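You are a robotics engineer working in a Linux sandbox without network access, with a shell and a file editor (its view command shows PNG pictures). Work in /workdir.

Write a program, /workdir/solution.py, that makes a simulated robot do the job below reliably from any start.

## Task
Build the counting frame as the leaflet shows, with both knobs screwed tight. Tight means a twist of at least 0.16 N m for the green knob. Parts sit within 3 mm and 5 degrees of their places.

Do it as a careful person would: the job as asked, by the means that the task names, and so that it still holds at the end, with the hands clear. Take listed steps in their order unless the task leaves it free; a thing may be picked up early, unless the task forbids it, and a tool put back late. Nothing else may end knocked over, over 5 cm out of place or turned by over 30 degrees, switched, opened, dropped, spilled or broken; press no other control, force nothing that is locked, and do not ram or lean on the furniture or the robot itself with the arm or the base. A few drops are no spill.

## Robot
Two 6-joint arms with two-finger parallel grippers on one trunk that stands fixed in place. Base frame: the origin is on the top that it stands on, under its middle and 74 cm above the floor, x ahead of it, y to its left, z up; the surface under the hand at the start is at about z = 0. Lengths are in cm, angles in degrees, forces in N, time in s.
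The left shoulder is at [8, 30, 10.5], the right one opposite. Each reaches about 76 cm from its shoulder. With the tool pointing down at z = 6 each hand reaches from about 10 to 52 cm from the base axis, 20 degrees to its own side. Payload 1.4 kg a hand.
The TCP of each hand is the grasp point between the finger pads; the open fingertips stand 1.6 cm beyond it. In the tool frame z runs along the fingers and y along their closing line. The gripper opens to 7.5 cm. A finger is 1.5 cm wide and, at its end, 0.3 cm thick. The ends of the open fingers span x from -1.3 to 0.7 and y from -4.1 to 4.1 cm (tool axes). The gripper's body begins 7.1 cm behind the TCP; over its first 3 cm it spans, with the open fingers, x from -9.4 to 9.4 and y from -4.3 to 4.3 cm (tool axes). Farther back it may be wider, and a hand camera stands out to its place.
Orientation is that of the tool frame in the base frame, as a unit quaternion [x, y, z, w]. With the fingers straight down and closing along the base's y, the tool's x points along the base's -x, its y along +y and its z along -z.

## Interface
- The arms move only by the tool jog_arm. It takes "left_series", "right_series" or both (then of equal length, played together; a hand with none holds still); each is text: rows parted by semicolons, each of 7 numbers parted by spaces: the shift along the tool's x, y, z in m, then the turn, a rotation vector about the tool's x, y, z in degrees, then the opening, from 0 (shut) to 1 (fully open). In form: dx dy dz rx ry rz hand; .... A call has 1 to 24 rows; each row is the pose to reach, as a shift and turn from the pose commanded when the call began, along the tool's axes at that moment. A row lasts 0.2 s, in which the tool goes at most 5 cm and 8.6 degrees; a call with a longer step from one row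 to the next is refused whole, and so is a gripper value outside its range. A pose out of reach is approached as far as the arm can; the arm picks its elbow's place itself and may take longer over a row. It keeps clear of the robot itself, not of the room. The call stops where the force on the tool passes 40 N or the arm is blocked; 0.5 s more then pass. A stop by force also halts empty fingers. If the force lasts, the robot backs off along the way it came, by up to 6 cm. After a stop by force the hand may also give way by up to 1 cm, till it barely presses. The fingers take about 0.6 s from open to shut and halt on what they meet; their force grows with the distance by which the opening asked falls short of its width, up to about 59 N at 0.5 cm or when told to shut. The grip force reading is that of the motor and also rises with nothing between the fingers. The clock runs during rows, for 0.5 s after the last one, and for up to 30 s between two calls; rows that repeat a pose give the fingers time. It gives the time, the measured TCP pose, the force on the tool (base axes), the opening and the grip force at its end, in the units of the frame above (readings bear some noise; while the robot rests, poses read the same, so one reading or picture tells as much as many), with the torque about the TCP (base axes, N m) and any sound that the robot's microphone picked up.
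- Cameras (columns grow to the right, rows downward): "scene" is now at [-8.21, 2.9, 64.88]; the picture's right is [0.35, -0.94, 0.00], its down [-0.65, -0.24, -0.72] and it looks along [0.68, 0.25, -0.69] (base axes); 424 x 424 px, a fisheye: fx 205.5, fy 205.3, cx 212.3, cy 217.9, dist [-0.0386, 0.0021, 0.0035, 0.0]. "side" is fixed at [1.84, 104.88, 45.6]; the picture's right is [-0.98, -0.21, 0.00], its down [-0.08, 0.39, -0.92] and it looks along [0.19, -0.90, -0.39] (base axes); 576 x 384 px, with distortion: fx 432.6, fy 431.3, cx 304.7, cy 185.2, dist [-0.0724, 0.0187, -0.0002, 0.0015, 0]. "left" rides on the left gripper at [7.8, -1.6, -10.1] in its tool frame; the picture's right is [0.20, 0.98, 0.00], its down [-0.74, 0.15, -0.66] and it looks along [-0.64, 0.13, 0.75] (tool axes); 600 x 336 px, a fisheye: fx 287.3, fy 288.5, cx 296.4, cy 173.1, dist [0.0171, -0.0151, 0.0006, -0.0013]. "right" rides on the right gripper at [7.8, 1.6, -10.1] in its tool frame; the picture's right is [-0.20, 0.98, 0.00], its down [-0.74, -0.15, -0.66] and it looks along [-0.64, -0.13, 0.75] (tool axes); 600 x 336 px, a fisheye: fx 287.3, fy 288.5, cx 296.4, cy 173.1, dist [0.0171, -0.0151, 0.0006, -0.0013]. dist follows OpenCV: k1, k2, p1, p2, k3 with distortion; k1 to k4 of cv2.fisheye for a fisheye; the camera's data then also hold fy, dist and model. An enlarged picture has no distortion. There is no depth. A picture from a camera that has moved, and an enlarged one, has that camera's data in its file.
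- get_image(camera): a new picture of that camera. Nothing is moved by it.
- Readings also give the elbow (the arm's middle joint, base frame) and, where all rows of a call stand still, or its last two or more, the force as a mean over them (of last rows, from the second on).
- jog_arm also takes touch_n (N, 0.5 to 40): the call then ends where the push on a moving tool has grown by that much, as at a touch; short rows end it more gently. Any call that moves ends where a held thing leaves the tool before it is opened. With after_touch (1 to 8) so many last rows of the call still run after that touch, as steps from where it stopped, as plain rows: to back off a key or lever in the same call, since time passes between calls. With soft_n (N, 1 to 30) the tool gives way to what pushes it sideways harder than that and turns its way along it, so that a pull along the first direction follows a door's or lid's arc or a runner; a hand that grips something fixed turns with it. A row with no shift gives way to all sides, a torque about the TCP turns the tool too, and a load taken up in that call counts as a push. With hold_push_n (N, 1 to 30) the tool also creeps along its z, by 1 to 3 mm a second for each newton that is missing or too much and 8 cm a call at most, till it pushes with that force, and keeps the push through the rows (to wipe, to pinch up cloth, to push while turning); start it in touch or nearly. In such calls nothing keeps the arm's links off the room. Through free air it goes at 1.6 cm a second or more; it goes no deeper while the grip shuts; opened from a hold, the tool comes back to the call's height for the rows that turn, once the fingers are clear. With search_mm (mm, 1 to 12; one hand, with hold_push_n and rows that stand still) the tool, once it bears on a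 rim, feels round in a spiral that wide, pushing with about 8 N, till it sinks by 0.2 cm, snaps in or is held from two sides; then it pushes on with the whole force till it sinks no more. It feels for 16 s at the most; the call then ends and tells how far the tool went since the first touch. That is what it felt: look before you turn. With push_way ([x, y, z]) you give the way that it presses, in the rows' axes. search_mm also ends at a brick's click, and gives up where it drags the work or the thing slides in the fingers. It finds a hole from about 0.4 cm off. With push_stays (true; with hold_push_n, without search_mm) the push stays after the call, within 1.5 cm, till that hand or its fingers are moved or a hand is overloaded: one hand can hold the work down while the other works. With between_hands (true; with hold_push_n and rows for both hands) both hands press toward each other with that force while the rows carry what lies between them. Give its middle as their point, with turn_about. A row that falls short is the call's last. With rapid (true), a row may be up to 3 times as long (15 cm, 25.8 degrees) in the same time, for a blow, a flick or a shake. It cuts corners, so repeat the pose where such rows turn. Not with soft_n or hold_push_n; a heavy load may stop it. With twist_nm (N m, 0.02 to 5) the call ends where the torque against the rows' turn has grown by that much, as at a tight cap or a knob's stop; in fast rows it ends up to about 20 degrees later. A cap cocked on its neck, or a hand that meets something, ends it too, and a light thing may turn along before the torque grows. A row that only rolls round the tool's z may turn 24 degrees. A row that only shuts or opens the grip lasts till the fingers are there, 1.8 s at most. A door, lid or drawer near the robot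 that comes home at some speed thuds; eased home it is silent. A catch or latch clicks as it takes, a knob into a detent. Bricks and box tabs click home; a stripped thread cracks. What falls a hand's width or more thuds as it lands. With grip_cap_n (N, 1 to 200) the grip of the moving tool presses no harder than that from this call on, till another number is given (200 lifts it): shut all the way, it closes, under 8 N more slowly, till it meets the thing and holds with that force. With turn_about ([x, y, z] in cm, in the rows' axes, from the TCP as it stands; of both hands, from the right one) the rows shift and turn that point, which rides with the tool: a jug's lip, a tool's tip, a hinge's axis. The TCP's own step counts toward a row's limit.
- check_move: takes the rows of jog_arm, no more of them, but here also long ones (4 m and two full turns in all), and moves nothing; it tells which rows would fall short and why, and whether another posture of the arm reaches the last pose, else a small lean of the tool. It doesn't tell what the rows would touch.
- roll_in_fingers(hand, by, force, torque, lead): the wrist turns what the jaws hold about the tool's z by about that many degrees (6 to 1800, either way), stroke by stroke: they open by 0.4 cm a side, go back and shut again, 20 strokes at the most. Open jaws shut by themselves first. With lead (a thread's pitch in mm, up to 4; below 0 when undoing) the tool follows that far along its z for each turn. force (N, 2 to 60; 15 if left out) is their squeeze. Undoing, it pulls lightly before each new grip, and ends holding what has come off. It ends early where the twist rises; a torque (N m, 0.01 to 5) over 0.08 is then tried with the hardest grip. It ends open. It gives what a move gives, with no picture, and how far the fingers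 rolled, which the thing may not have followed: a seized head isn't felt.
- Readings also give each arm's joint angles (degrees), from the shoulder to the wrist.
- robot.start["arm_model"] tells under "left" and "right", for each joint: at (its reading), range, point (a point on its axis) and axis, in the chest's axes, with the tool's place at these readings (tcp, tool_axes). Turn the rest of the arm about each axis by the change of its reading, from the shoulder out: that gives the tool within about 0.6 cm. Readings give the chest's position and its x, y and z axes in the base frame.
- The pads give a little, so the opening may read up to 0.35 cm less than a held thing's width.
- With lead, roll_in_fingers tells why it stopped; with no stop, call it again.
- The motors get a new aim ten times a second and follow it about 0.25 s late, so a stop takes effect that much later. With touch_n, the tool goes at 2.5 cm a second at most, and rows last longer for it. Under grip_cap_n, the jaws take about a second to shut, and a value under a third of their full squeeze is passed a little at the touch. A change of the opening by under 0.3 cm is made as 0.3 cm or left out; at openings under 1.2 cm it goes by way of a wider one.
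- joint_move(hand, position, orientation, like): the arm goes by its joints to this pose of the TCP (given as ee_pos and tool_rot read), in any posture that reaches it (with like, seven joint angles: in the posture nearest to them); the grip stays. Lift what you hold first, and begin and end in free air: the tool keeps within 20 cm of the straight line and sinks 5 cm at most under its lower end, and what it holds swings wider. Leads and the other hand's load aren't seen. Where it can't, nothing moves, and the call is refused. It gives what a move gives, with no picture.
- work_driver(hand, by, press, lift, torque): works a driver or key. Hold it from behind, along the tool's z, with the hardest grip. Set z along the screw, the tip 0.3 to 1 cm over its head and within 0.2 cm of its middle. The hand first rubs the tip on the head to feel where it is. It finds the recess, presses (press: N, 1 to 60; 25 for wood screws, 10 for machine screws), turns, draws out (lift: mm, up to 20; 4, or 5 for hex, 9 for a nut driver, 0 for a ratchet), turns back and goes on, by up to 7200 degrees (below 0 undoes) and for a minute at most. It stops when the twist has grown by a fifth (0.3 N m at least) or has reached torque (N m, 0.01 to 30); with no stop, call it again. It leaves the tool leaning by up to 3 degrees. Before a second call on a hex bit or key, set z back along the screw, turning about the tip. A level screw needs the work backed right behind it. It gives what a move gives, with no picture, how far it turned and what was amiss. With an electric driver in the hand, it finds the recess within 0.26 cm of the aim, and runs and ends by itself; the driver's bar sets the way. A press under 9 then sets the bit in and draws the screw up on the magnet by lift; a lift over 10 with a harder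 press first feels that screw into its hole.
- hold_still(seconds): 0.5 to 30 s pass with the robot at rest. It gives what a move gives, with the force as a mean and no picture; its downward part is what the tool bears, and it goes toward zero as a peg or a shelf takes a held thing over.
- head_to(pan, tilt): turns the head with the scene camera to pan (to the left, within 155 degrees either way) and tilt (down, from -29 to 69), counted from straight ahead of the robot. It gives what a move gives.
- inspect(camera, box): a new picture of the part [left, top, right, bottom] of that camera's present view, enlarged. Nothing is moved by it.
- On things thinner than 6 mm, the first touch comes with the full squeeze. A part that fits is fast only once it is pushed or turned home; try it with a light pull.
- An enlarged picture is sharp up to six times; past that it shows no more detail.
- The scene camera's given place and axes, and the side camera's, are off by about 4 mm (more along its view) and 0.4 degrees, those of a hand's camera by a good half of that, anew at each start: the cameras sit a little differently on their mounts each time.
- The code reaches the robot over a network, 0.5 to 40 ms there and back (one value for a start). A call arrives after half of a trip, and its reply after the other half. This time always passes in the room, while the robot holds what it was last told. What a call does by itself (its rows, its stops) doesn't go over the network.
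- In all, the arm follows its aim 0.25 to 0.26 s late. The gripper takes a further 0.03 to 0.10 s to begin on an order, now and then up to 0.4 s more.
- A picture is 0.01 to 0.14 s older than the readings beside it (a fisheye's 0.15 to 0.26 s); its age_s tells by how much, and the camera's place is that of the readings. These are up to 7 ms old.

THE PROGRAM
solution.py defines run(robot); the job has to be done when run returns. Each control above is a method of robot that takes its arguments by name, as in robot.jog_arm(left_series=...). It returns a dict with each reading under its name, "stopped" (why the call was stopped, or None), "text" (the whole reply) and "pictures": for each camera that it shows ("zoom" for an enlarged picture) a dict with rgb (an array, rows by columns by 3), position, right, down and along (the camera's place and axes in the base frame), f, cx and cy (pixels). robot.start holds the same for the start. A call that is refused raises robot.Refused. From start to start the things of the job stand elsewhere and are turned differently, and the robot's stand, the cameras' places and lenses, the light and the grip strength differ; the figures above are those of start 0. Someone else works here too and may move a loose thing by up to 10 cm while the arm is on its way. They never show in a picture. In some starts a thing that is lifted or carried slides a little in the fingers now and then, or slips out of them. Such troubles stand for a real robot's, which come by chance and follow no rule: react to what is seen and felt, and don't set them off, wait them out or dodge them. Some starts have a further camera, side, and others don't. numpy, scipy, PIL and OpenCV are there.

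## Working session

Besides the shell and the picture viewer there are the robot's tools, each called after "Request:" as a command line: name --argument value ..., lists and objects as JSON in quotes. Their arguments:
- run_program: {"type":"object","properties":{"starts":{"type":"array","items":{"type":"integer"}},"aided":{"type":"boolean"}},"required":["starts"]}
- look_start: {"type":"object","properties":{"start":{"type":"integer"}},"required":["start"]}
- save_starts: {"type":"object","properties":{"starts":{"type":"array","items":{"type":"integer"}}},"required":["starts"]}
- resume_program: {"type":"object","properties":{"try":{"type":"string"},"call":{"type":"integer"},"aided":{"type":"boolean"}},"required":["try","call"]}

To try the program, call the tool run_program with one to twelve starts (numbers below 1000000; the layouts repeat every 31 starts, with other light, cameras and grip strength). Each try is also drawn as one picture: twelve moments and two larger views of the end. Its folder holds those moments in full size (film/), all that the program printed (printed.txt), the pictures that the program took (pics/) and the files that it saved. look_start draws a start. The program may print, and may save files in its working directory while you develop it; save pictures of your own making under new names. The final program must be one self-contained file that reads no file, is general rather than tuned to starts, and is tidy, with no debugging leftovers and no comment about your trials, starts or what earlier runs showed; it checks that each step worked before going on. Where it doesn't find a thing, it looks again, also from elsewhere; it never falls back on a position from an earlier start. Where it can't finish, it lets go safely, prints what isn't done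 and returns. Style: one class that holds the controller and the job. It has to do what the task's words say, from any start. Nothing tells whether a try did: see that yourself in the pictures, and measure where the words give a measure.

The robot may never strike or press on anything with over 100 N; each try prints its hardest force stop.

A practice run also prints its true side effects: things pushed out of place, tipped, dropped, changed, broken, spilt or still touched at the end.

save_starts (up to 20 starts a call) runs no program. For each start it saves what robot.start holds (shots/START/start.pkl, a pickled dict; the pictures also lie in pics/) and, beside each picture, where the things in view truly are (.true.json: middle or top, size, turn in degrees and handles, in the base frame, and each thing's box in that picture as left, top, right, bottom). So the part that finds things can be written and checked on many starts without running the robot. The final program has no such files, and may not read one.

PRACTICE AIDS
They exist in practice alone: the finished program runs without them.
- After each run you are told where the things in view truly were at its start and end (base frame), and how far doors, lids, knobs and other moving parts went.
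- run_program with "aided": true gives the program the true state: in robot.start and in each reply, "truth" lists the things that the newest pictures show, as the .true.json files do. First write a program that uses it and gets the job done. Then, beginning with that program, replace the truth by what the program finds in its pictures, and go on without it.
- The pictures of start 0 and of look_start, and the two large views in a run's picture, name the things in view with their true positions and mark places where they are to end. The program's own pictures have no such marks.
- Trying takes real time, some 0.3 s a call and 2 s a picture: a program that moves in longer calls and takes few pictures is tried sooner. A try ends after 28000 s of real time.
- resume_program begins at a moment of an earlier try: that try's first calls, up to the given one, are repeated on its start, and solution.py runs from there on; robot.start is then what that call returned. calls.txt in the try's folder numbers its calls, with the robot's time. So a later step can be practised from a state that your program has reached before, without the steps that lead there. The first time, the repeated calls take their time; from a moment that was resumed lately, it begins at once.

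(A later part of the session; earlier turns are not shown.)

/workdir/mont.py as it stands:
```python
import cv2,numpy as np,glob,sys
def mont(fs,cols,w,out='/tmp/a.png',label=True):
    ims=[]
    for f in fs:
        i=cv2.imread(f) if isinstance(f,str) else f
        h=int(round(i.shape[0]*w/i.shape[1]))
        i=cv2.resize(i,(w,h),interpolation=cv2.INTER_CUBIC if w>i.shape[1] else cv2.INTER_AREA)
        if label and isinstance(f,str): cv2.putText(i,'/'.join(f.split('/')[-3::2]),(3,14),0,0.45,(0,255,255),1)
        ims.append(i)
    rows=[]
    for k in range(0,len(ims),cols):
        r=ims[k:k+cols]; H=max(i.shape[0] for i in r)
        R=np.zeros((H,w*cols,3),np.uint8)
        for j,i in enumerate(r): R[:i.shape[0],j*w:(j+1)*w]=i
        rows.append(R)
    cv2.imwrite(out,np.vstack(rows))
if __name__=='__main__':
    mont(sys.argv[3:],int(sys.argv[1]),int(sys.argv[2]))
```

Request:
run_program --starts '[13,2,5,7,8,11]' --aided true

```text
start 13: the program ran to its end; ended at 1585 s after 956 calls; force stops 0; side effects: none; picture: runs/036_start13/film.png
truly, at the start (base frame, cm): counting frame base middle [15.1, -8.0, 9.3], turned -146.0 degrees; wooden rod middle [31.9, -36.1, 8.5], turned -90.0 degrees; wooden rod middle [31.9, -40.6, 8.5], turned -90.0 degrees; wooden rod middle [31.9, -45.1, 8.5], turned -90.0 degrees; red wooden bead middle [28.0, 13.6, 1.8], turned -93.0 degrees; red wooden bead middle [21.3, 7.5, 1.8], turned -93.0 degrees; yellow wooden bead middle [22.0, 20.3, 1.8], turned -93.0 degrees; yellow wooden bead middle [34.1, 6.9, 1.8], turned -93.0 degrees; yellow wooden bead middle [28.4, 20.0, 1.8], turned -93.0 degrees; blue wooden bead middle [21.6, 13.9, 1.8], turned -93.0 degrees; blue wooden bead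 middle [27.7, 7.2, 1.8], turned -93.0 degrees; blue wooden bead middle [34.7, 19.7, 1.8], turned -93.0 degrees; blue wooden bead middle [34.4, 13.3, 1.8], turned -93.0 degrees; top rail middle [39.6, -12.4, 0.9], turned 71.0 degrees; green knob middle [13.5, -37.5, 1.2], turned 124.0 degrees; green knob middle [43.3, -36.8, 1.2], turned 162.0 degrees
truly, at the end (base frame, cm): counting frame base middle [15.5, -9.4, 9.3], turned -140.0 degrees; wooden rod middle [15.5, -9.4, 8.7], turned -6.0 degrees; wooden rod middle [11.7, -12.6, 8.7], turned -18.0 degrees; wooden rod middle [19.4, -6.2, 8.7], turned -17.0 degrees; red wooden bead middle [19.3, -6.2, 6.7], turned -86.0 degrees; red wooden bead middle [19.3, -6.2, 4.1], turned -87.0 degrees; yellow wooden bead middle [15.5, -9.4, 4.1], turned -77.0 degrees; yellow wooden bead middle [15.6, -9.4, 9.3], turned -54.0 degrees; yellow wooden bead middle [15.5, -9.4, 6.7], turned -86.0 degrees; blue wooden bead middle [11.7, -12.6, 4.1], turned -90.0 degrees; blue wooden bead middle [11.8, -12.6, 11.9], turned -146.0 degrees; blue wooden bead middle [11.7, -12.6, 9.3], turned -86.0 degrees; blue wooden bead middle [11.7, -12.5, 6.7], turned -86.0 degrees; top rail middle [15.6, -9.3, 16.7], turned 40.0 degrees; green knob middle [8.0, -15.7, 18.7], turned -37.0 degrees; green knob middle [23.0, -3.1, 18.7], turned -114.0 degrees
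3) @517]
Setback: the right hand has not got hold of the knob 1. [start_knob('knob', 9.8, 19.3) @517]
  [550] !! None ["right hand out of reach, approached as far as the arm can: row 2 (row 2: the arm would meet the robot's body; short by 0.4 cm and 0.0 degrees)"] [start_knob('knob', 9.8, 19.3) @545]
  [552] !! None ["right hand out of reach, approached as far as the arm can: row 1 (row 1: the arm would meet the robot's body; short by 2.8 cm and 3.0 degrees)"] [start_knob('knob', 9.8, 19.3) @545]
  [554] !! None ["right hand out of reach, approached as far as the arm can: row 1 (row 1: the arm would meet the robot's body; short by 2.7 cm and 3.0 degrees)"] [start_knob('knob', 9.8, 19.3) @545]
  [556] !! None ["right hand out of reach, approached as far as the arm can: row 1 (row 1: the arm would meet the robot's body; short by 2.7 cm and 3.0 degrees)"] [start_knob('knob', 9.8, 19.3) @545]
  [558] !! None ["right hand out of reach, approached as far as the arm can: row 1 (row 1: the arm would meet the robot's body; short by 2.7 cm and 3.0 degrees)"] [start_knob('knob', 9.8, 19.3) @545]
  [560] !! None ["right hand out of reach, approached as far as the arm can: row 1 (row 1: the arm would meet the robot's body; short by 0.3 cm and 2.0 degrees)"] [start_knob('knob', 9.8, 19.3) @545]
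Setback: the right hand has not got hold of the knob 1. [start_knob('knob', 9.8, 19.3) @545]
  [579] !! None ["right hand out of reach, approached as far as the arm can: row 2 (row 2: the arm would meet the robot's body; short by 0.4 cm and 0.0 degrees)"] [start_knob('knob', 9.8, 19.3) @574]
  [581] !! None ["right hand out of reach, approached as far as the arm can: row 1 (row 1: the arm would meet the robot's body; short by 2.3 cm and 3.0 degrees)"] [start_knob('knob', 9.8, 19.3) @574]
  [583] !! None ["right hand out of reach, approached as far as the arm can: row 1 (row 1: the arm would meet the robot's body; short by 2.3 cm and 3.0 degrees)"] [start_knob('knob', 9.8, 19.3) @574]
  [585] !! None ["right hand out of reach, approached as far as the arm can: row 1 (row 1: the arm would meet the robot's body; short by 2.5 cm and 4.0 degrees)"] [start_knob('knob', 9.8, 19.3) @574]
  [587] !! None ["right hand out of reach, approached as far as the arm can: row 1 (row 1: the arm would meet the robot's body; short by 2.3 cm and 4.0 degrees)"] [start_knob('knob', 9.8, 19.3) @574]
The counting frame is built. [tighten(9.8,) @759]
real time 2036 calls 956 t 1581.7 [tighten(9.8,) @759]

start 2: the program ran to its end; ended at 1400 s after 788 calls; force stops 0; side effects: cf rod0 is still touched; picture: runs/036_start2/film.png
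truly, at the start (base frame, cm): counting frame base middle [29.1, 1.7, 9.3], turned -72.0 degrees; wooden rod middle [47.6, -17.1, 8.5], turned -105.0 degrees; wooden rod middle [46.5, -21.5, 8.5], turned -105.0 degrees; wooden rod middle [45.1, -25.4, 8.5], turned -104.0 degrees; red wooden bead middle [26.9, 36.7, 1.8], turned -86.0 degrees; red wooden bead middle [21.0, 29.8, 1.8], turned -86.0 degrees; yellow wooden bead middle [20.1, 42.6, 1.8], turned -86.0 degrees; yellow wooden bead middle [33.8, 30.7, 1.8], turned -86.0 degrees; yellow wooden bead middle [26.5, 43.0, 1.8], turned -86.0 degrees; blue wooden bead middle [20.6, 36.2, 1.8], turned -86.0 degrees; blue wooden bead middle [27.4, 30.3, 1.8], turned -86.0 degrees; blue wooden bead middle [32.9, 43.5, 1.8], turned -86.0 degrees; blue wooden bead middle [33.3, 37.1, 1.8], turned -86.0 degrees; top rail middle [42.1, 4.3, 0.9], turned -98.0 degrees; green knob middle [35.6, -14.5, 1.2], turned 60.0 degrees; green knob middle [30.6, -34.1, 1.2], turned 83.0 degrees
truly, at the end (base frame, cm): counting frame base middle [29.1, 1.7, 9.3], turned -72.0 degrees; wooden rod middle [14.6, -51.2, 30.6], turned -160.0 degrees; wooden rod middle [32.2, 4.6, 11.3], turned -23.0 degrees; wooden rod middle [35.6, 3.8, 11.3], turned -3.0 degrees; red wooden bead middle [26.9, 36.7, 1.8], turned -86.0 degrees; red wooden bead middle [21.0, 29.8, 1.8], turned -86.0 degrees; yellow wooden bead middle [20.1, 42.6, 1.8], turned -86.0 degrees; yellow wooden bead middle [33.8, 30.7, 1.8], turned -86.0 degrees; yellow wooden bead middle [26.5, 43.0, 1.8], turned -86.0 degrees; blue wooden bead middle [20.6, 36.2, 1.8], turned -86.0 degrees; blue wooden bead middle [27.4, 30.3, 1.8], turned -86.0 degrees; blue wooden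 bead middle [32.9, 43.5, 1.8], turned -86.0 degrees; blue wooden bead middle [33.3, 37.1, 1.8], turned -86.0 degrees; top rail middle [42.1, 4.3, 0.9], turned -98.0 degrees; green knob middle [35.6, -14.5, 1.2], turned 60.0 degrees; green knob middle [30.6, -34.1, 1.2], turned 83.0 degrees
NOTE tries 6 [fit_rod('rod', -5.0, 0.7) @23]
Setback: the rod 1 does not go in. [fit_rod('rod', -5.0, 0.7) @23]
NOTE tries 6 [fit_rod('rod', -5.0, 0.7) @244]
Setback: the rod 1 does not go in. [fit_rod('rod', -5.0, 0.7) @244]
NOTE tries 6 [fit_rod('rod', -5.0, 0.7) @439]
Setback: the rod 1 does not go in. [fit_rod('rod', -5.0, 0.7) @439]
NOTE tries 3 [fit_rod('rod', -5.0, 0.7) @671]
Setback: the right hand cannot reach [27.3  6.4 16.8]. [fit_rod('rod', -5.0, 0.7) @671]
Setback: the right hand cannot bring the rod 1 to its place. [fit_rod('rod', -5.0, 0.7) @780]
Setback: the right hand cannot bring the rod 1 to its place. [fit_rod('rod', -5.0, 0.7) @788]
Setback: there is no place to set the rod 1 down. [fit_rod('rod', -5.0, 0.7) @788]
Not done: a rod, a rod, a rod, a red bead, a red bead, a yellow bead, a yellow bead, a yellow bead, a blue bead, a blue bead, a blue bead, a blue bead, a rail, a knob, a  [fit_rod('rod', -5.0, 0.7) @788]
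real time 1879 calls 788 t 1395.5 [fit_rod('rod', -5.0, 0.7) @788]

start 5: the program ran to its end; ended at 1599 s after 939 calls; force stops 0; side effects: none; picture: runs/036_start5/film.png
truly, at the start (base frame, cm): counting frame base middle [14.8, -9.9, 9.3], turned -68.0 degrees; wooden rod middle [32.4, -28.1, 8.5], turned -120.0 degrees; wooden rod middle [30.2, -32.4, 8.5], turned -120.0 degrees; wooden rod middle [27.9, -35.9, 8.5], turned -120.0 degrees; red wooden bead middle [33.9, 24.5, 1.8], turned -54.0 degrees; red wooden bead middle [32.5, 15.5, 1.8], turned -54.0 degrees; yellow wooden bead middle [24.9, 25.9, 1.8], turned -54.0 degrees; yellow wooden bead middle [42.8, 23.1, 1.8], turned -54.0 degrees; yellow wooden bead middle [30.1, 29.7, 1.8], turned -54.0 degrees; blue wooden bead middle [28.7, 20.7, 1.8], turned -54.0 degrees; blue wooden bead middle [37.6, 19.3, 1.8], turned -54.0 degrees; blue wooden bead middle [35.3, 33.4, 1.8], turned -54.0 degrees; blue wooden bead middle [39.1, 28.2, 1.8], turned -54.0 degrees; top rail middle [38.1, -10.5, 0.9], turned 82.0 degrees; green knob middle [35.7, -47.1, 1.2], turned -128.0 degrees; green knob middle [18.7, -40.9, 1.2], turned 157.0 degrees
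truly, at the end (base frame, cm): counting frame base middle [14.2, -10.1, 9.3], turned -76.0 degrees; wooden rod middle [14.2, -10.1, 8.7], turned -46.0 degrees; wooden rod middle [15.4, -14.9, 8.7], turned -87.0 degrees; wooden rod middle [13.0, -5.2, 8.7], turned -20.0 degrees; red wooden bead middle [13.0, -5.2, 6.7], turned -152.0 degrees; red wooden bead middle [13.0, -5.2, 4.1], turned -63.0 degrees; yellow wooden bead middle [14.3, -10.1, 9.3], turned -152.0 degrees; yellow wooden bead middle [14.3, -10.1, 6.7], turned -116.0 degrees; yellow wooden bead middle [14.3, -10.1, 4.1], turned -152.0 degrees; blue wooden bead middle [15.4, -14.9, 6.7], turned -137.0 degrees; blue wooden bead middle [15.4, -14.9, 4.1], turned -125.0 degrees; blue wooden bead middle [15.4, -14.9, 9.3], turned -119.0 degrees; blue wooden bead middle [15.4, -14.9, 11.9], turned -138.0 degrees; top rail middle [14.2, -10.1, 16.7], turned 104.0 degrees; green knob middle [11.8, -0.6, 18.7], turned -18.0 degrees; green knob middle [16.6, -19.6, 18.7], turned -103.0 degrees
The counting frame is built. [tighten(9.8,) @728]
real time 2083 calls 939 t 1596.2 [tighten(9.8,) @728]

start 7: the program ran to its end; ended at 1559 s after 853 calls; force stops 0; side effects: none; picture: runs/036_start7/film.png
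truly, at the start (base frame, cm): counting frame base middle [27.3, -3.6, 9.3], turned -90.0 degrees; wooden rod middle [33.8, -31.7, 8.5], turned -92.0 degrees; wooden rod middle [33.6, -36.2, 8.5], turned -92.0 degrees; wooden rod middle [33.5, -40.7, 8.5], turned -92.0 degrees; red wooden bead middle [30.3, 26.0, 1.8], turned -127.0 degrees; red wooden bead middle [21.3, 24.7, 1.8], turned -127.0 degrees; yellow wooden bead middle [29.0, 35.0, 1.8], turned -127.0 degrees; yellow wooden bead middle [31.6, 17.1, 1.8], turned -127.0 degrees; yellow wooden bead middle [34.1, 31.2, 1.8], turned -127.0 degrees; blue wooden bead middle [25.1, 29.9, 1.8], turned -127.0 degrees; blue wooden bead middle [26.5, 20.9, 1.8], turned -127.0 degrees; blue wooden bead middle [39.2, 27.4, 1.8], turned -127.0 degrees; blue wooden bead middle [35.4, 22.2, 1.8], turned -127.0 degrees; top rail middle [40.1, -2.9, 0.9], turned 111.0 degrees; green knob middle [16.7, -25.8, 1.2], turned 67.0 degrees; green knob middle [15.9, -2.1, 1.2], turned 67.0 degrees
truly, at the end (base frame, cm): counting frame base middle [27.4, -3.4, 9.3], turned -92.0 degrees; wooden rod middle [27.2, -8.4, 8.7], turned -18.0 degrees; wooden rod middle [27.4, -3.4, 8.7], turned -35.0 degrees; wooden rod middle [27.5, 1.5, 8.7], turned -35.0 degrees; red wooden bead middle [27.6, 1.5, 4.1], turned 155.0 degrees; red wooden bead middle [27.6, 1.5, 6.7], turned -132.0 degrees; yellow wooden bead middle [27.4, -3.5, 6.7], turned 142.0 degrees; yellow wooden bead middle [27.4, -3.5, 9.3], turned 171.0 degrees; yellow wooden bead middle [27.3, -3.4, 4.1], turned -172.0 degrees; blue wooden bead middle [27.2, -8.4, 6.7], turned 143.0 degrees; blue wooden bead middle [27.2, -8.5, 4.1], turned -124.0 degrees; blue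 wooden bead middle [27.2, -8.5, 11.9], turned 172.0 degrees; blue wooden bead middle [27.2, -8.4, 9.3], turned 172.0 degrees; top rail middle [27.4, -3.4, 16.7], turned 88.0 degrees; green knob middle [27.1, -13.2, 18.7], turned 102.0 degrees; green knob middle [27.6, 6.4, 18.7], turned 102.0 degrees
NOTE tries 2 [fit_rod('rod', -5.0, 0.7) @19]
NOTE tries 2 [fit_rail('rail', 0.0, 15.8) @461]
The counting frame is built. [tighten(9.8,) @716]
real time 1971 calls 853 t 1556.5 [tighten(9.8,) @716]

start 8: the program ran to its end; ended at 1019 s after 611 calls; force stops 0; side effects: none; picture: runs/036_start8/film.png
truly, at the start (base frame, cm): counting frame base middle [22.0, -0.9, 9.3], turned 77.0 degrees; wooden rod middle [36.1, -16.7, 8.5], turned -90.0 degrees; wooden rod middle [36.1, -21.2, 8.5], turned -90.0 degrees; wooden rod middle [36.1, -25.7, 8.5], turned -90.0 degrees; red wooden bead middle [28.4, 31.8, 1.8], turned -100.0 degrees; red wooden bead middle [21.1, 26.5, 1.8], turned -100.0 degrees; yellow wooden bead middle [23.2, 39.1, 1.8], turned -100.0 degrees; yellow wooden bead middle [33.7, 24.4, 1.8], turned -100.0 degrees; yellow wooden bead middle [29.5, 38.1, 1.8], turned -100.0 degrees; blue wooden bead middle [22.1, 32.8, 1.8], turned -100.0 degrees; blue wooden bead middle [27.4, 25.5, 1.8], turned -100.0 degrees; blue wooden bead middle [35.8, 37.0, 1.8], turned -100.0 degrees; blue wooden bead middle [34.7, 30.7, 1.8], turned -100.0 degrees; top rail middle [40.6, 2.2, 0.9], turned -118.0 degrees; green knob middle [12.3, -20.0, 1.2], turned -53.0 degrees; green knob middle [43.7, -17.8, 1.2], turned 96.0 degrees
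truly, at the end (base frame, cm): counting frame base middle [22.0, -0.9, 9.3], turned 77.0 degrees; wooden rod middle [23.1, 4.0, 8.7], turned -43.0 degrees; wooden rod middle [22.0, -0.9, 8.7], turned -44.0 degrees; wooden rod middle [20.8, -5.8, 8.7], turned -12.0 degrees; red wooden bead middle [20.9, -5.8, 4.1], turned -173.0 degrees; red wooden bead middle [20.8, -5.7, 6.7], turned -113.0 degrees; yellow wooden bead middle [21.9, -0.9, 9.3], turned 140.0 degrees; yellow wooden bead middle [21.9, -0.9, 6.7], turned -161.0 degrees; yellow wooden bead middle [21.9, -0.9, 4.1], turned -173.0 degrees; blue wooden bead middle [23.1, 4.0, 11.9], turned 140.0 degrees; blue wooden bead middle [23.1, 4.0, 9.3], turned 172.0 degrees; blue wooden bead middle [23.1, 4.0, 6.7], turned 170.0 degrees; blue wooden bead middle [23.1, 4.0, 4.1], turned -163.0 degrees; top rail middle [22.0, -0.9, 16.7], turned -103.0 degrees; green knob middle [12.3, -20.0, 1.2], turned -53.0 degrees; green knob middle [19.8, -10.4, 19.3], turned 103.0 degrees
measured one ["stopped (left hand): the arm was blocked (han [start_knob('knob', 9.8, 19.3) @545]
  [551] !! None ["left hand out of reach, approached as far as the arm can: row 1 (row 1: the arm would meet the robot's body; short by 2.4 cm and 2.0 degrees)"] [start_knob('knob', 9.8, 19.3) @545]
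  [554] !! None ["left hand out of reach, approached as far as the arm can: row 1 (row 1: the arm would meet the robot's body; short by 2.3 cm and 2.0 degrees)"] [start_knob('knob', 9.8, 19.3) @545]
  [556] !! None ["left hand out of reach, approached as far as the arm can: row 1 (row 1: the arm would meet the robot's body; short by 3.1 cm and 6.0 degrees)"] [start_knob('knob', 9.8, 19.3) @545]
  [558] !! None ["left hand out of reach, approached as far as the arm can: row 1 (row 1: the arm would meet the robot's body; short by 3.0 cm and 5.0 degrees)"] [start_knob('knob', 9.8, 19.3) @545]
  [560] !! None ["left hand out of reach, approached as far as the arm can: row 1 (row 1: the arm would meet the robot's body; short by 3.0 cm and 5.0 degrees)"] [start_knob('knob', 9.8, 19.3) @545]
  [562] !! None ["left hand out of reach, approached as far as the arm can: row 1 (row 1: the arm would meet the robot's body; short by 3.0 cm and 5.0 degrees)"] [start_knob('knob', 9.8, 19.3) @545]
  [564] !! None ["left hand out of reach, approached as far as the arm can: row 1 (row 1: the arm would meet the robot's body; short by 1.4 cm and 2.0 degrees)"] [start_knob('knob', 9.8, 19.3) @545]
Setback: the left hand has not got hold of the knob 1. [start_knob('knob', 9.8, 19.3) @545]
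  [586] !! None ["left hand out of reach, approached as far as the arm can: row 1 (row 1: the arm would meet the robot's body; short by 2.8 cm and 3.0 degrees)"] [start_knob('knob', 9.8, 19.3) @580]
  [589] !! stopped in row 1 (left hand): the arm was blocked (hand on the robot's body); the commanded pose is now the measured one ["stopped in row 1 (left hand): the ar [start_knob('knob', 9.8, 19.3) @580]
Setback: the left hand was stopped. [start_knob('knob', 9.8, 19.3) @580]
  [606] !! None ["left hand out of reach, approached as far as the arm can: row 22 (row 22: the arm would meet the robot's body; short by 1.1 cm and 1.0 degrees)"] [start_knob('knob', 9.8, 19.3) @603]
Setback: the left hand was stopped. [start_knob('knob', 9.8, 19.3) @603]
Not done: a knob, tightening a knob, tightening a knob. [start_knob('knob', 9.8, 19.3) @603]
real time 953 calls 611 t 1019.4 [start_knob('knob', 9.8, 19.3) @603]

start 11: the program ran to its end; ended at 1353 s after 750 calls; force stops 0; side effects: none; picture: runs/036_start11/film.png
truly, at the start (base frame, cm): counting frame base middle [25.7, 4.6, 9.3], turned -100.0 degrees; wooden rod middle [34.1, -15.9, 8.5], turned -85.0 degrees; wooden rod middle [34.5, -20.4, 8.5], turned -85.0 degrees; wooden rod middle [34.9, -24.9, 8.5], turned -85.0 degrees; red wooden bead middle [28.9, 31.4, 1.8], turned -83.0 degrees; red wooden bead middle [23.4, 24.3, 1.8], turned -83.0 degrees; yellow wooden bead middle [21.8, 37.0, 1.8], turned -83.0 degrees; yellow wooden bead middle [36.1, 25.9, 1.8], turned -83.0 degrees; yellow wooden bead middle [28.1, 37.8, 1.8], turned -83.0 degrees; blue wooden bead middle [22.6, 30.6, 1.8], turned -83.0 degrees; blue wooden bead middle [29.7, 25.1, 1.8], turned -83.0 degrees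; blue wooden bead middle [34.5, 38.6, 1.8], turned -83.0 degrees; blue wooden bead middle [35.3, 32.2, 1.8], turned -83.0 degrees; top rail middle [38.4, 1.5, 0.9], turned -81.0 degrees; green knob middle [15.2, -0.2, 1.2], turned -114.0 degrees; green knob middle [19.8, -12.7, 1.2], turned -138.0 degrees
truly, at the end (base frame, cm): counting frame base middle [25.9, 4.6, 9.3], turned -101.0 degrees; wooden rod middle [25.0, -0.3, 8.7], turned -36.0 degrees; wooden rod middle [25.9, 4.6, 8.7], turned -35.0 degrees; wooden rod middle [26.9, 9.5, 8.7], turned -36.0 degrees; red wooden bead middle [26.9, 9.5, 6.7], turned -163.0 degrees; red wooden bead middle [26.9, 9.5, 4.1], turned -96.0 degrees; yellow wooden bead middle [26.0, 4.6, 9.3], turned 155.0 degrees; yellow wooden bead middle [26.0, 4.6, 6.7], turned -144.0 degrees; yellow wooden bead middle [25.9, 4.6, 4.1], turned -172.0 degrees; blue wooden bead middle [24.9, -0.3, 11.9], turned 180.0 degrees; blue wooden bead middle [25.0, -0.3, 4.1], turned -143.0 degrees; blue wooden bead middle [24.9, -0.3, 9.3], turned -160.0 degrees; blue wooden bead middle [25.0, -0.3, 6.7], turned -149.0 degrees; top rail middle [26.0, 4.7, 16.7], turned -101.0 degrees; green knob middle [27.9, 14.2, 18.7], turned -73.0 degrees; green knob middle [24.0, -5.0, 18.7], turned -130.0 degrees
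The counting frame is built. [tighten(9.8,) @607]
real time 1815 calls 750 t 1350.5 [tighten(9.8,) @607]
```

```bash
cd /workdir; sed -n 1,75p runs/036_start2/log.txt | cut -c1-220
```

```text
  [1] see left f287 
  [2] glide [-0.21  0.04  0.13] rot [0.  0.1 0. ] F [-1.4, -1.2, -3.4]
  [3] glide [-0.07 -0.08  0.12] rot [-0.1 -0.6 -0.1] F [-0.4, -0.5, -3.4]
  [4] see right f287 
  [5] glide [0.16 0.08 0.19] rot [ 0.2 -0.7 -0. ] F [1.8, 0.6, -2.5]
  [6] glide [ 0.03 -0.05  0.24] rot [-0.  -0.3  0.1] F [-0.4, 1.4, -1.7]
  [7] glide [-0.03 -0.15 -0.03] rot [-0.4  0.  -0.2] F [-4.2, 0.6, -5.2]
  [8] glide [-0.03  0.01 -0.01] rot [ 0.   0.2 -0.1] F [-6.3, -0.1, -6.0]
  [10] travel left  [-140.   15.   62.   80.   90.   -1.] 3.4
  [12] travel right  [-140.   15.   63.   80.   90.   -0.] 3.6
  [23] see scene f913 base:0.74/436 [-0.4   0.06  0.  ]
  [23] see scene f913 base:0.74/425 [-0.04  0.    0.  ] rod 1:0.02/47
  [23] shows scene rod 1 [ 0.02 47.  ]
  [23] see scene f206 base:0.40/140 [ 0.03 -0.26  0.  ]
  [23] see scene f382 base:0.79/13 [ 0.01  0.02 -0.  ]
  [23] see scene f457 base:0.75/242 [ 0.01  0.09 -0.  ]
  [23] see scene f380 
  [23] see scene f526 base:0.76/43 [-0.03  0.02 -0.  ]
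  [23] see scene f593 base:0.76/299 [ 0.    0.01 -0.  ]
  [23] see scene f516 
SURVEY wanting []
     base: true [29.1, 1.7, 9.3] yaw -72.0 tilt 0 | est-true [-0.31 -0.14 -0.  ] lean 0.0
     rail: true [42.1, 4.3, 0.9] yaw -98.0 tilt 0 | est-true [-0.31 -0.15 -0.05] lean 0.0
     rod 1: true [47.6, -17.1, 8.5] yaw -105.0 tilt 4 | est-true [ 0.33 -0.07 -0.06] lean 1.1
     rod 2: true [45.1, -25.4, 8.5] yaw -104.0 tilt 4 | est-true [-0.08  0.11 -0.14] lean 1.7
     rod 3: true [46.5, -21.5, 8.5] yaw -105.0 tilt 4 | est-true [ 0.32 -0.04 -0.01] lean 0.9
     red 1: true [21.0, 29.8, 1.8] yaw -86.0 tilt 0 | est-true [-0.19 -0.07  0.  ] lean 0.0
     red 2: true [26.9, 36.7, 1.8] yaw -86.0 tilt 0 | est-true [-0.17 -0.15  0.  ] lean 0.0
     yellow 1: true [33.8, 30.7, 1.8] yaw -86.0 tilt 0 | est-true [-0.28 -0.08  0.  ] lean 0.0
     yellow 2: true [20.1, 42.6, 1.8] yaw -86.0 tilt 0 | est-true [-0.23 -0.14  0.  ] lean 0.0
     yellow 3: true [26.5, 43.0, 1.8] yaw -86.0 tilt 0 | est-true [-0.29 -0.09  0.  ] lean 0.0
     blue 1: true [33.3, 37.1, 1.8] yaw -86.0 tilt 0 | est-true [-0.22 -0.08  0.  ] lean 0.0
     blue 2: true [27.4, 30.3, 1.8] yaw -86.0 tilt 0 | est-true [-0.21 -0.11  0.  ] lean 0.0
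     blue 3: true [20.6, 36.2, 1.8] yaw -86.0 tilt 0 | est-true [-0.25 -0.1   0.  ] lean 0.0
     blue 4: true [32.9, 43.5, 1.8] yaw -86.0 tilt 0 | est-true [-0.27 -0.12  0.  ] lean 0.0
     knob 1: true [35.6, -14.5, 1.2] yaw 60.0 tilt 0 | est-true [-0.31 -0.07  0.  ] lean 0.0
     knob 2: true [30.6, -34.1, 1.2] yaw 83.0 tilt 0 | est-true [-0.29 -0.08  0.  ] lean 0.0
== shift_base() real 26: call 23 t=28.0
  done base: true [29.1, 1.7, 9.3] yaw -72.0 tilt 0 | est-true [-0.31 -0.14 -0.  ] lean 0.0
== fit_rod('rod', -5.0, 0.7) real 28: call 23 t=28.0
APPROACH right rod 1 [ 47.28 -17.13  15.14] tilt 26
  [25] travel right [-0.13  0.34  0.19] rot [ 0.2 -0.1  0.4] [ 22.  22.  63.  72. 104.  34.] 5.7
  [26] confirm right ('rod 1',) 0.55/57 | 0.55/57 [0.1  0.05 0.  ] 
  [27] glide [-0.02 -0.04 -0.07] rot [-0.1 -0.1 -0. ] F [-9.0, -1.5, -3.8]
  [28] confirm right ('rod 1',) 0.52/68 | 0.58/68 [-0.06 -0.03 -0.  ] 
  [29] glide [ 0.03  0.02 -0.03] rot [ 0.2 -0.1 -0.1] F [0.6, 1.0, 2.8]
  [29] at rod 1: true [47.6, -17.1, 8.5] yaw -105.0 tilt 4 | est-true [ 0.4  -0.08 -0.06] lean 1.2
  [30] see right f287 rod 1:0.58/79 [-0.06  0.01 -0.  ]
  [32] glide [-0.25  0.11 -0.6 ] rot [0.3 1.5 0.3] F [-9.7, -3.1, -8.2]
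  [33] confirm right ('rod 1',) 0.61/52 | 0.61/53 [-0.51 -0.15 -0.2 ] 
  [33] taken: width 0.86 grip [ 6.25 -0.03 13.37] rod 1: true [47.3, -16.9, 11.1] yaw -105.0 tilt 5 | est-true [-0.1  -0.18 -0.28] lean 2.7
  [35] travel right [-0.44 -0.01 -0.63] rot [-0.7  1.2  0.2] [58. 23. 61. 72. 85. -6.] 5.3
  [36] confirm right ('rod 1', 'base') 0.71/54 0.42/134 | 0.72/53 0.42/134 | 0.71/54 0.42/134 [0.14 0.12 0.32] [ 0.11 -0.11  0.  ] 
  [41] settle x4 0.55 -> 0.40
  [42] see right f287 base:0.44/141 [0.02 0.03 0.  ] rod 1:0.68/54 [-0.42  0.02  0.08]
  [43] see right f1360 base:0.32/235 [-0.01  0.02  0.  ] rail:0.20/59 rod 1:0.74/187 [-0.17 -0.22 -0.  ]
  [44] see scene f1179 base:0.53/367 [-0.03  0.06  0.  ] rod 1:0.78/57 [-0.18 -0.21  0.03]
  [49] settle x4 0.88 -> 0.71
  [50] see right f287 base:0.44/142 [0.01 0.01 0.  ] rod 1:0.66/53 [-0.13 -0.06 -0.  ]
  [51] see right f1366 base:0.33/235 [0. 0. 0.] rail:0.15/70 rod 1:0.76/185 [-0.01  0.   -0.01]
  [52] see scene f1181 base:0.56/369 [0.01 0.   0.  ] rod 1:0.75/55 [-0.   -0.02  0.01]
  [57] settle x4 0.84 -> 0.64
  [58] see right f287 base:0.45/141 [0. 0. 0.] rod 1:0.65/53 [-0.08 -0.01  0.01]
  [59] see right f1367 base:0.34/238 [0. 0. 0.] rail:0.16/75 rod 1:0.75/186 [-0.01  0.01 -0.  ]
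  [60] see scene f1181 base:0.57/371 [0.01 0.   0.  ] rod 1:0.73/55 [-0.   -0.02  0.01]
  [65] settle x4 0.71 -> 0.57
  [66] see right f287 base:0.46/142 [0. 0. 0.] rod 1:0.61/53 [-0.05 -0.03 -0.02]
  [67] see right f1368 base:0.35/238 [0. 0. 0.] rail:0.16/73 rod 1:0.72/185 [-0.   -0.   -0.01]
  [68] see scene f1181 base:0.57/370 [0.01 0.   0.  ] rod 1:0.73/54 [-0.01 -0.02  0.01]
  [68] poised rod 1: true [27.1, 6.1, 11.7] yaw -27.0 tilt 0 | est-true [-0.16 -0.1  -0.22] lean 0.5 | base  est-true [-0.15 -0.15 -0.  ] lean 0.0
  [69] nod short 0.85 F [-6.3, -7.6, 1.8] rod 1: true [27.1, 6.2, 11.3] yaw -27.0 tilt 1 | est-true [-0.15 -0.09 -0.38] lean 0.9
  [70] glide [0.01 0.02 0.16] rot [0.1 0.  0. ] F [-6.2, -5.4, -6.2]
  [71] confirm right ('rod 1', 'base') 0.62/53 0.48/128 | 0.64/53 0.48/128 | 0.62/53 0.48/128 [0.05 0.02 0.05] [ 0.01 -0.01  0.  ] 
  [76] settle x4 0.56 -> 0.44
  [77] see right f287 base:0.45/142 [ 0.01 -0.   -0.  ] rod 1:0.63/53 [-0.11 -0.08 -0.03]
```

View /workdir/runs/036_start2/film.png

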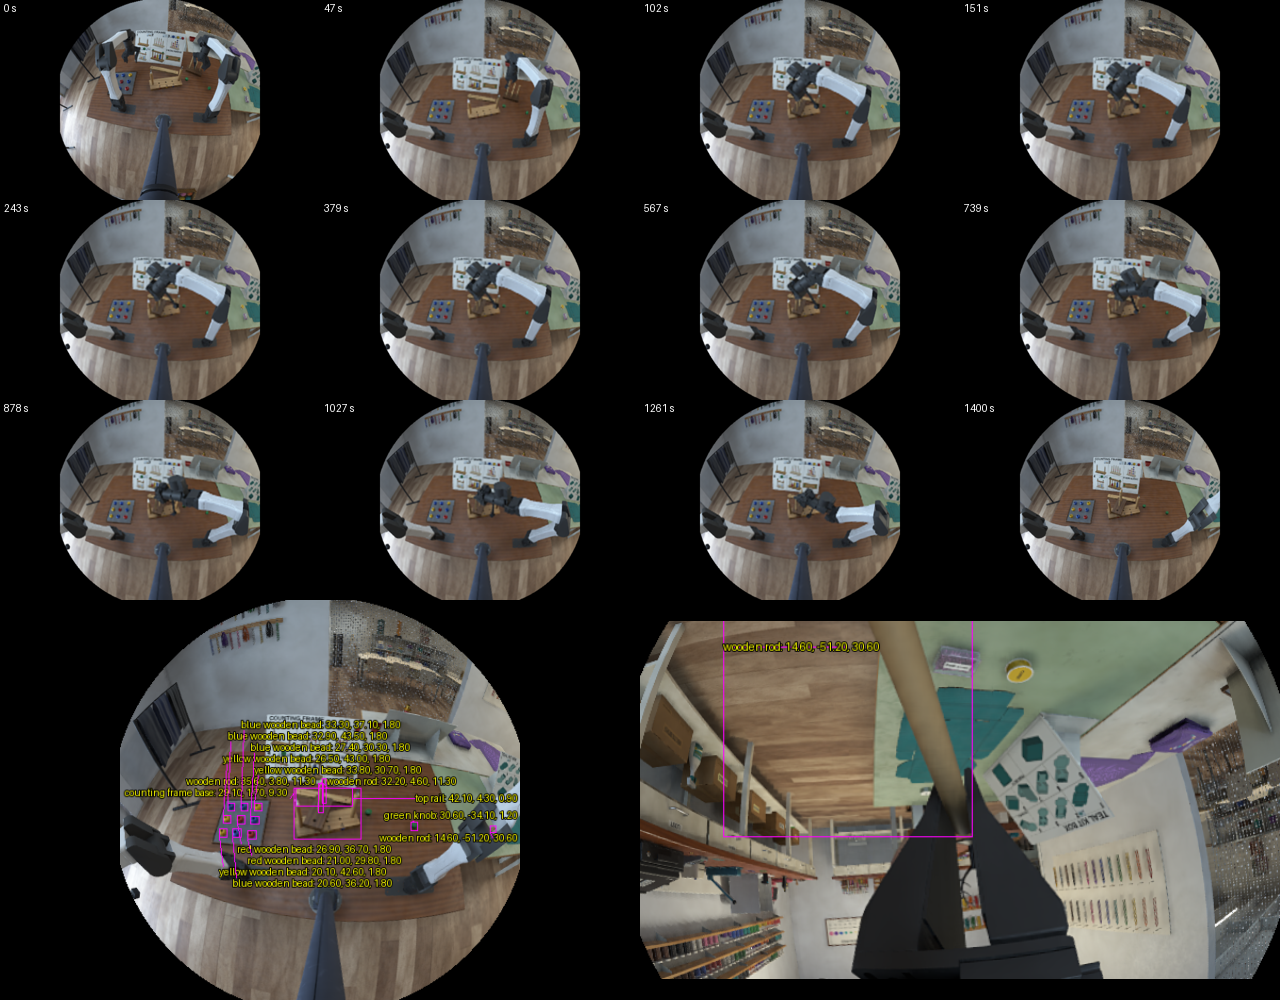

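```bash
cd /workdir; ls runs/036_start2/ov_00[2-4]*; python3 mont.py 3 520 runs/036_start2/ov_0023_scene.jpg runs/036_start2/ov_0026_right.jpg runs/036_start2/ov_0030_right.jpg runs/036_start2/ov_0033_right.jpg runs/036_start2/ov_0036_right.jpg runs/036_start2/ov_0044_scene.jpg
```

```text
runs/036_start2/ov_0023_scene.jpg
runs/036_start2/ov_0026_right.jpg
runs/036_start2/ov_0028_right.jpg
runs/036_start2/ov_0030_right.jpg
runs/036_start2/ov_0033_right.jpg
runs/036_start2/ov_0036_right.jpg
runs/036_start2/ov_0042_right.jpg
runs/036_start2/ov_0043_right.jpg
runs/036_start2/ov_0044_scene.jpg
```

View /tmp/a.png

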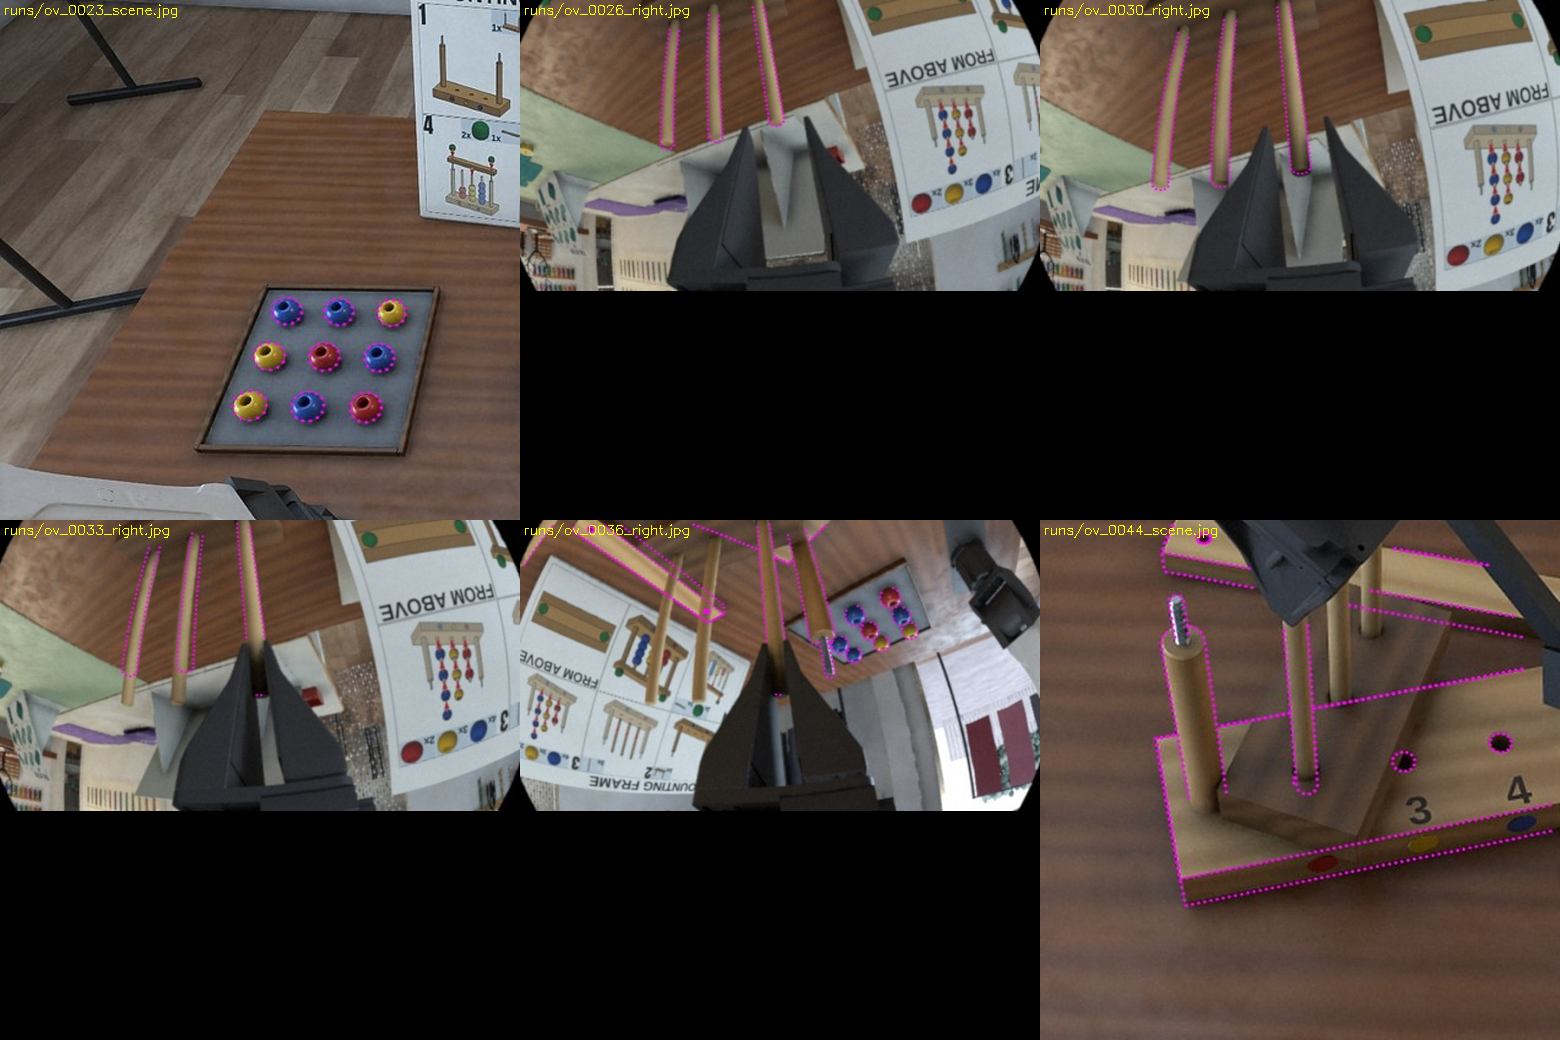

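```bash
cd /workdir; cat > /tmp/e.py <<'E'
import re,glob,numpy as np,os
for d in sorted(glob.glob('runs/0[23]*')):
    f=d+'/log.txt' if os.path.exists(d+'/log.txt') else d+'/printed.txt'
    if not os.path.exists(f) or d<'runs/028': continue
    L=open(f).read().split('\n'); out=[]
    for i,l in enumerate(L):
        if 'taken:' in l and ' rod ' in l:
            g=[x for x in L[i-4:i] if 'glide' in x][-1]; a=[x for x in L[i-7:i] if ' at rod' in x]
            m=re.findall(r'\[\s*(-?[\d.]+)\s+(-?[\d.]+)\s+(-?[\d.]+)\s*\]',g)
            out.append(f"{m[0][2]} t{a[-1].split('tilt')[1].split()[0]}/{a[-1].split('lean')[1]}" if a else m[0][2])
    print(d[5:],' | '.join(out))
E
python3 /tmp/e.py; grep -n "APPROACH.*knob\|!!\|travel" runs/036_start8/log.txt | sed -n '/knob/,$p' | cut -c1-200 | head -40
```

```text
028_start1 
028_start10 0.02 t0/ 0.4 | 0.09 t0/ 0.3 | 0. t0/ 0.3
028_start28 
028_start3 -0.06 t0/ 2.6 | 0.04 t4/ 1.2 | -0.04 t0/ 0.8
029_start1 0.21 t0/ 0.2 | -0.22 t0/ 0.2 | -0.05 t0/ 0.4
029_start17 0.03 t0/ 0.5 | 0.18 t0/ 0.0 | 0.16 t0/ 0.2
029_start28 0.1 t0/ 0.3 | 0.05 t0/ 0.5 | 0.32 t0/ 0.2
029_start4 -0.2 t0/ 0.3 | 0.16 t0/ 0.6 | 0.1 t0/ 0.6
030_start28 0.03 t0/ 0.2 | -0.06 t0/ 0.1 | 0.13 t0/ 0.6
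030_start6 -0.11 t0/ 0.8 | 0. t0/ 0.8 | 0.13 t0/ 0.6
031_start12 
031_start9 
032_start12 
033_start12 
034_start12 
035_start12 -0.01 t0/ 1.3 | -0.13 t0/ 2.1 | 0.23 t0/ 1.4
035_start13 0.14 t0/ 0.1 | 0.13 t0/ 0.3 | 0.12 t0/ 0.5
035_start14 -0.24 t0/ 3.4 | -0.14 t4/ 2.7 | 0.07 t0/ 0.7
035_start15 0.14 t0/ 1.6 | 0.25 t0/ 1.6 | 0.02 t0/ 0.9
036_start11 -0.09 t0/ 0.4 | 0.12 t0/ 0.2 | 0.27 t0/ 1.1
036_start13 0.17 t0/ 0.0 | 0.02 t0/ 0.4 | 0.2 t0/ 0.4
036_start2 -0.6 t4/ 1.2
036_start5 0. t0/ 0.7 | 0.26 t0/ 1.1 | 0.04 t4/ 3.7
036_start7 -0.02 t0/ 0.5 | 0.03 t0/ 0.3 | 0.15 t0/ 0.2
036_start8 0.13 t0/ 1.5 | -0.02 t0/ 0.8 | 0.17 t0/ 0.0
468:APPROACH right knob 2 [ 43.19 -17.76   2.16] tilt 20
469:  [445] travel right [0.41 0.11 0.3 ] rot [ 0.4 -0.6  0.4] [ 20.  14. 102.  42.  95.  20.] 1.9
480:  [457] travel right [0.04 0.14 0.24] rot [ 0.6 -0.2  0.2] [ 53. -12.  90.  82.  76. -35.] 5.2
495:APPROACH left knob 1 [ 12.14 -19.26   1.99] tilt 35
496:  [476] travel right  [-141.   15.   61.   77.   89.    1.] 4.3
526:APPROACH left knob 1 [ 11.6  -19.62   2.09] tilt 27
527:  [491] travel left [-0.41  0.06  1.04] rot [-0.6 -0.4 -0.5] [ 88.  40.  62.  63. 111.  53.] 9.0
529:  [493] !! None ["left hand out of reach, approached as far as the arm can: row 1 (row 1: the arm would meet the robot's body; short by 2.4 cm and 3.0 degrees)"]
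530:  [494] !! stopped (left hand): the arm was blocked (hand on the robot's body); the commanded pose is now the measured one ["stopped (left hand): the arm was blocked (hand on the robot's body); th
533:  [496] !! None ["left hand out of reach, approached as far as the arm can: row 1 (row 1: the arm would meet the robot's body; short by 1.9 cm and 1.0 degrees)"]
535:  [498] !! None ["left hand out of reach, approached as far as the arm can: row 1 (row 1: the arm would meet the robot's body; short by 3.0 cm and 6.0 degrees)"]
536:  [500] !! None ["left hand out of reach, approached as far as the arm can: row 1 (row 1: the arm would meet the robot's body; short by 3.5 cm and 6.0 degrees)"]
537:  [502] !! None ["left hand out of reach, approached as far as the arm can: row 1 (row 1: the arm would meet the robot's body; short by 3.4 cm and 6.0 degrees)"]
538:  [504] !! None ["left hand out of reach, approached as far as the arm can: row 1 (row 1: the arm would meet the robot's body; short by 3.4 cm and 6.0 degrees)"]
540:  [506] !! None ["left hand out of reach, approached as far as the arm can: row 1 (row 1: the arm would meet the robot's body; short by 1.5 cm and 2.0 degrees)"]
546:  [515] travel left  [-141.   14.   63.   80.   88.   -3.] 8.7
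575:APPROACH left knob 1 [ 11.48 -19.77   2.09] tilt 27
576:  [527] travel left [-0.03  0.13  1.  ] rot [-0.7  0.2 -0.4] [ 88.  48.  48.  76. 114.  69.] 7.7
578:  [529] !! None ["left hand out of reach, approached as far as the arm can: row 1 (row 1: the arm would meet the robot's body; short by 2.8 cm and 3.0 degrees)"]
581:  [532] !! stopped in row 1 (left hand): the arm was blocked (hand on the robot's body); the commanded pose is now the measured one ["stopped in row 1 (left hand): the arm was blocked (hand on the
584:  [537] travel left  [-141.   14.   63.   81.   88.   -3.] 7.1
613:APPROACH left knob 1 [ 11.44 -19.59   1.99] tilt 35
614:  [548] !! None ["left hand out of reach, approached as far as the arm can: row 20 (row 20: the arm would meet the robot's body; short by 0.6 cm and 1.0 degrees)"]
615:  [549] !! stopped (left hand): the arm was blocked (hand on the robot's body); the commanded pose is now the measured one ["stopped (left hand): the arm was blocked (hand on the robot's body); th
616:  [549] travel left [-0.14 -0.47  1.33] rot [-1.4  0.3 -0.6] [ 91.  36.  71.  53. 118.  54.] 8.0
618:  [551] !! None ["left hand out of reach, approached as far as the arm can: row 1 (row 1: the arm would meet the robot's body; short by 2.4 cm and 2.0 degrees)"]
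621:  [554] !! None ["left hand out of reach, approached as far as the arm can: row 1 (row 1: the arm would meet the robot's body; short by 2.3 cm and 2.0 degrees)"]
623:  [556] !! None ["left hand out of reach, approached as far as the arm can: row 1 (row 1: the arm would meet the robot's body; short by 3.1 cm and 6.0 degrees)"]
624:  [558] !! None ["left hand out of reach, approached as far as the arm can: row 1 (row 1: the arm would meet the robot's body; short by 3.0 cm and 5.0 degrees)"]
625:  [560] !! None ["left hand out of reach, approached as far as the arm can: row 1 (row 1: the arm would meet the robot's body; short by 3.0 cm and 5.0 degrees)"]
626:  [562] !! None ["left hand out of reach, approached as far as the arm can: row 1 (row 1: the arm would meet the robot's body; short by 3.0 cm and 5.0 degrees)"]
628:  [564] !! None ["left hand out of reach, approached as far as the arm can: row 1 (row 1: the arm would meet the robot's body; short by 1.4 cm and 2.0 degrees)"]
634:  [572] travel left  [-141.   14.   63.   81.   88.   -3.] 8.4
663:APPROACH left knob 1 [ 11.44 -19.77   2.09] tilt 27
664:  [584] travel left [-0.1  -0.16  0.95] rot [-1.3  0.2 -0.4] [ 89.  48.  48.  75. 114.  70.] 8.0
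666:  [586] !! None ["left hand out of reach, approached as far as the arm can: row 1 (row 1: the arm would meet the robot's body; short by 2.8 cm and 3.0 degrees)"]
669:  [589] !! stopped in row 1 (left hand): the arm was blocked (hand on the robot's body); the commanded pose is now the measured one ["stopped in row 1 (left hand): the arm was blocked (hand on the
672:  [595] travel left  [-141.   14.   63.   81.   88.   -3.] 7.7
701:APPROACH left knob 1 [ 11.43 -19.79   2.09] tilt 27
702:  [606] !! None ["left hand out of reach, approached as far as the arm can: row 22 (row 22: the arm would meet the robot's body; short by 1.1 cm and 1.0 degrees)"]
```

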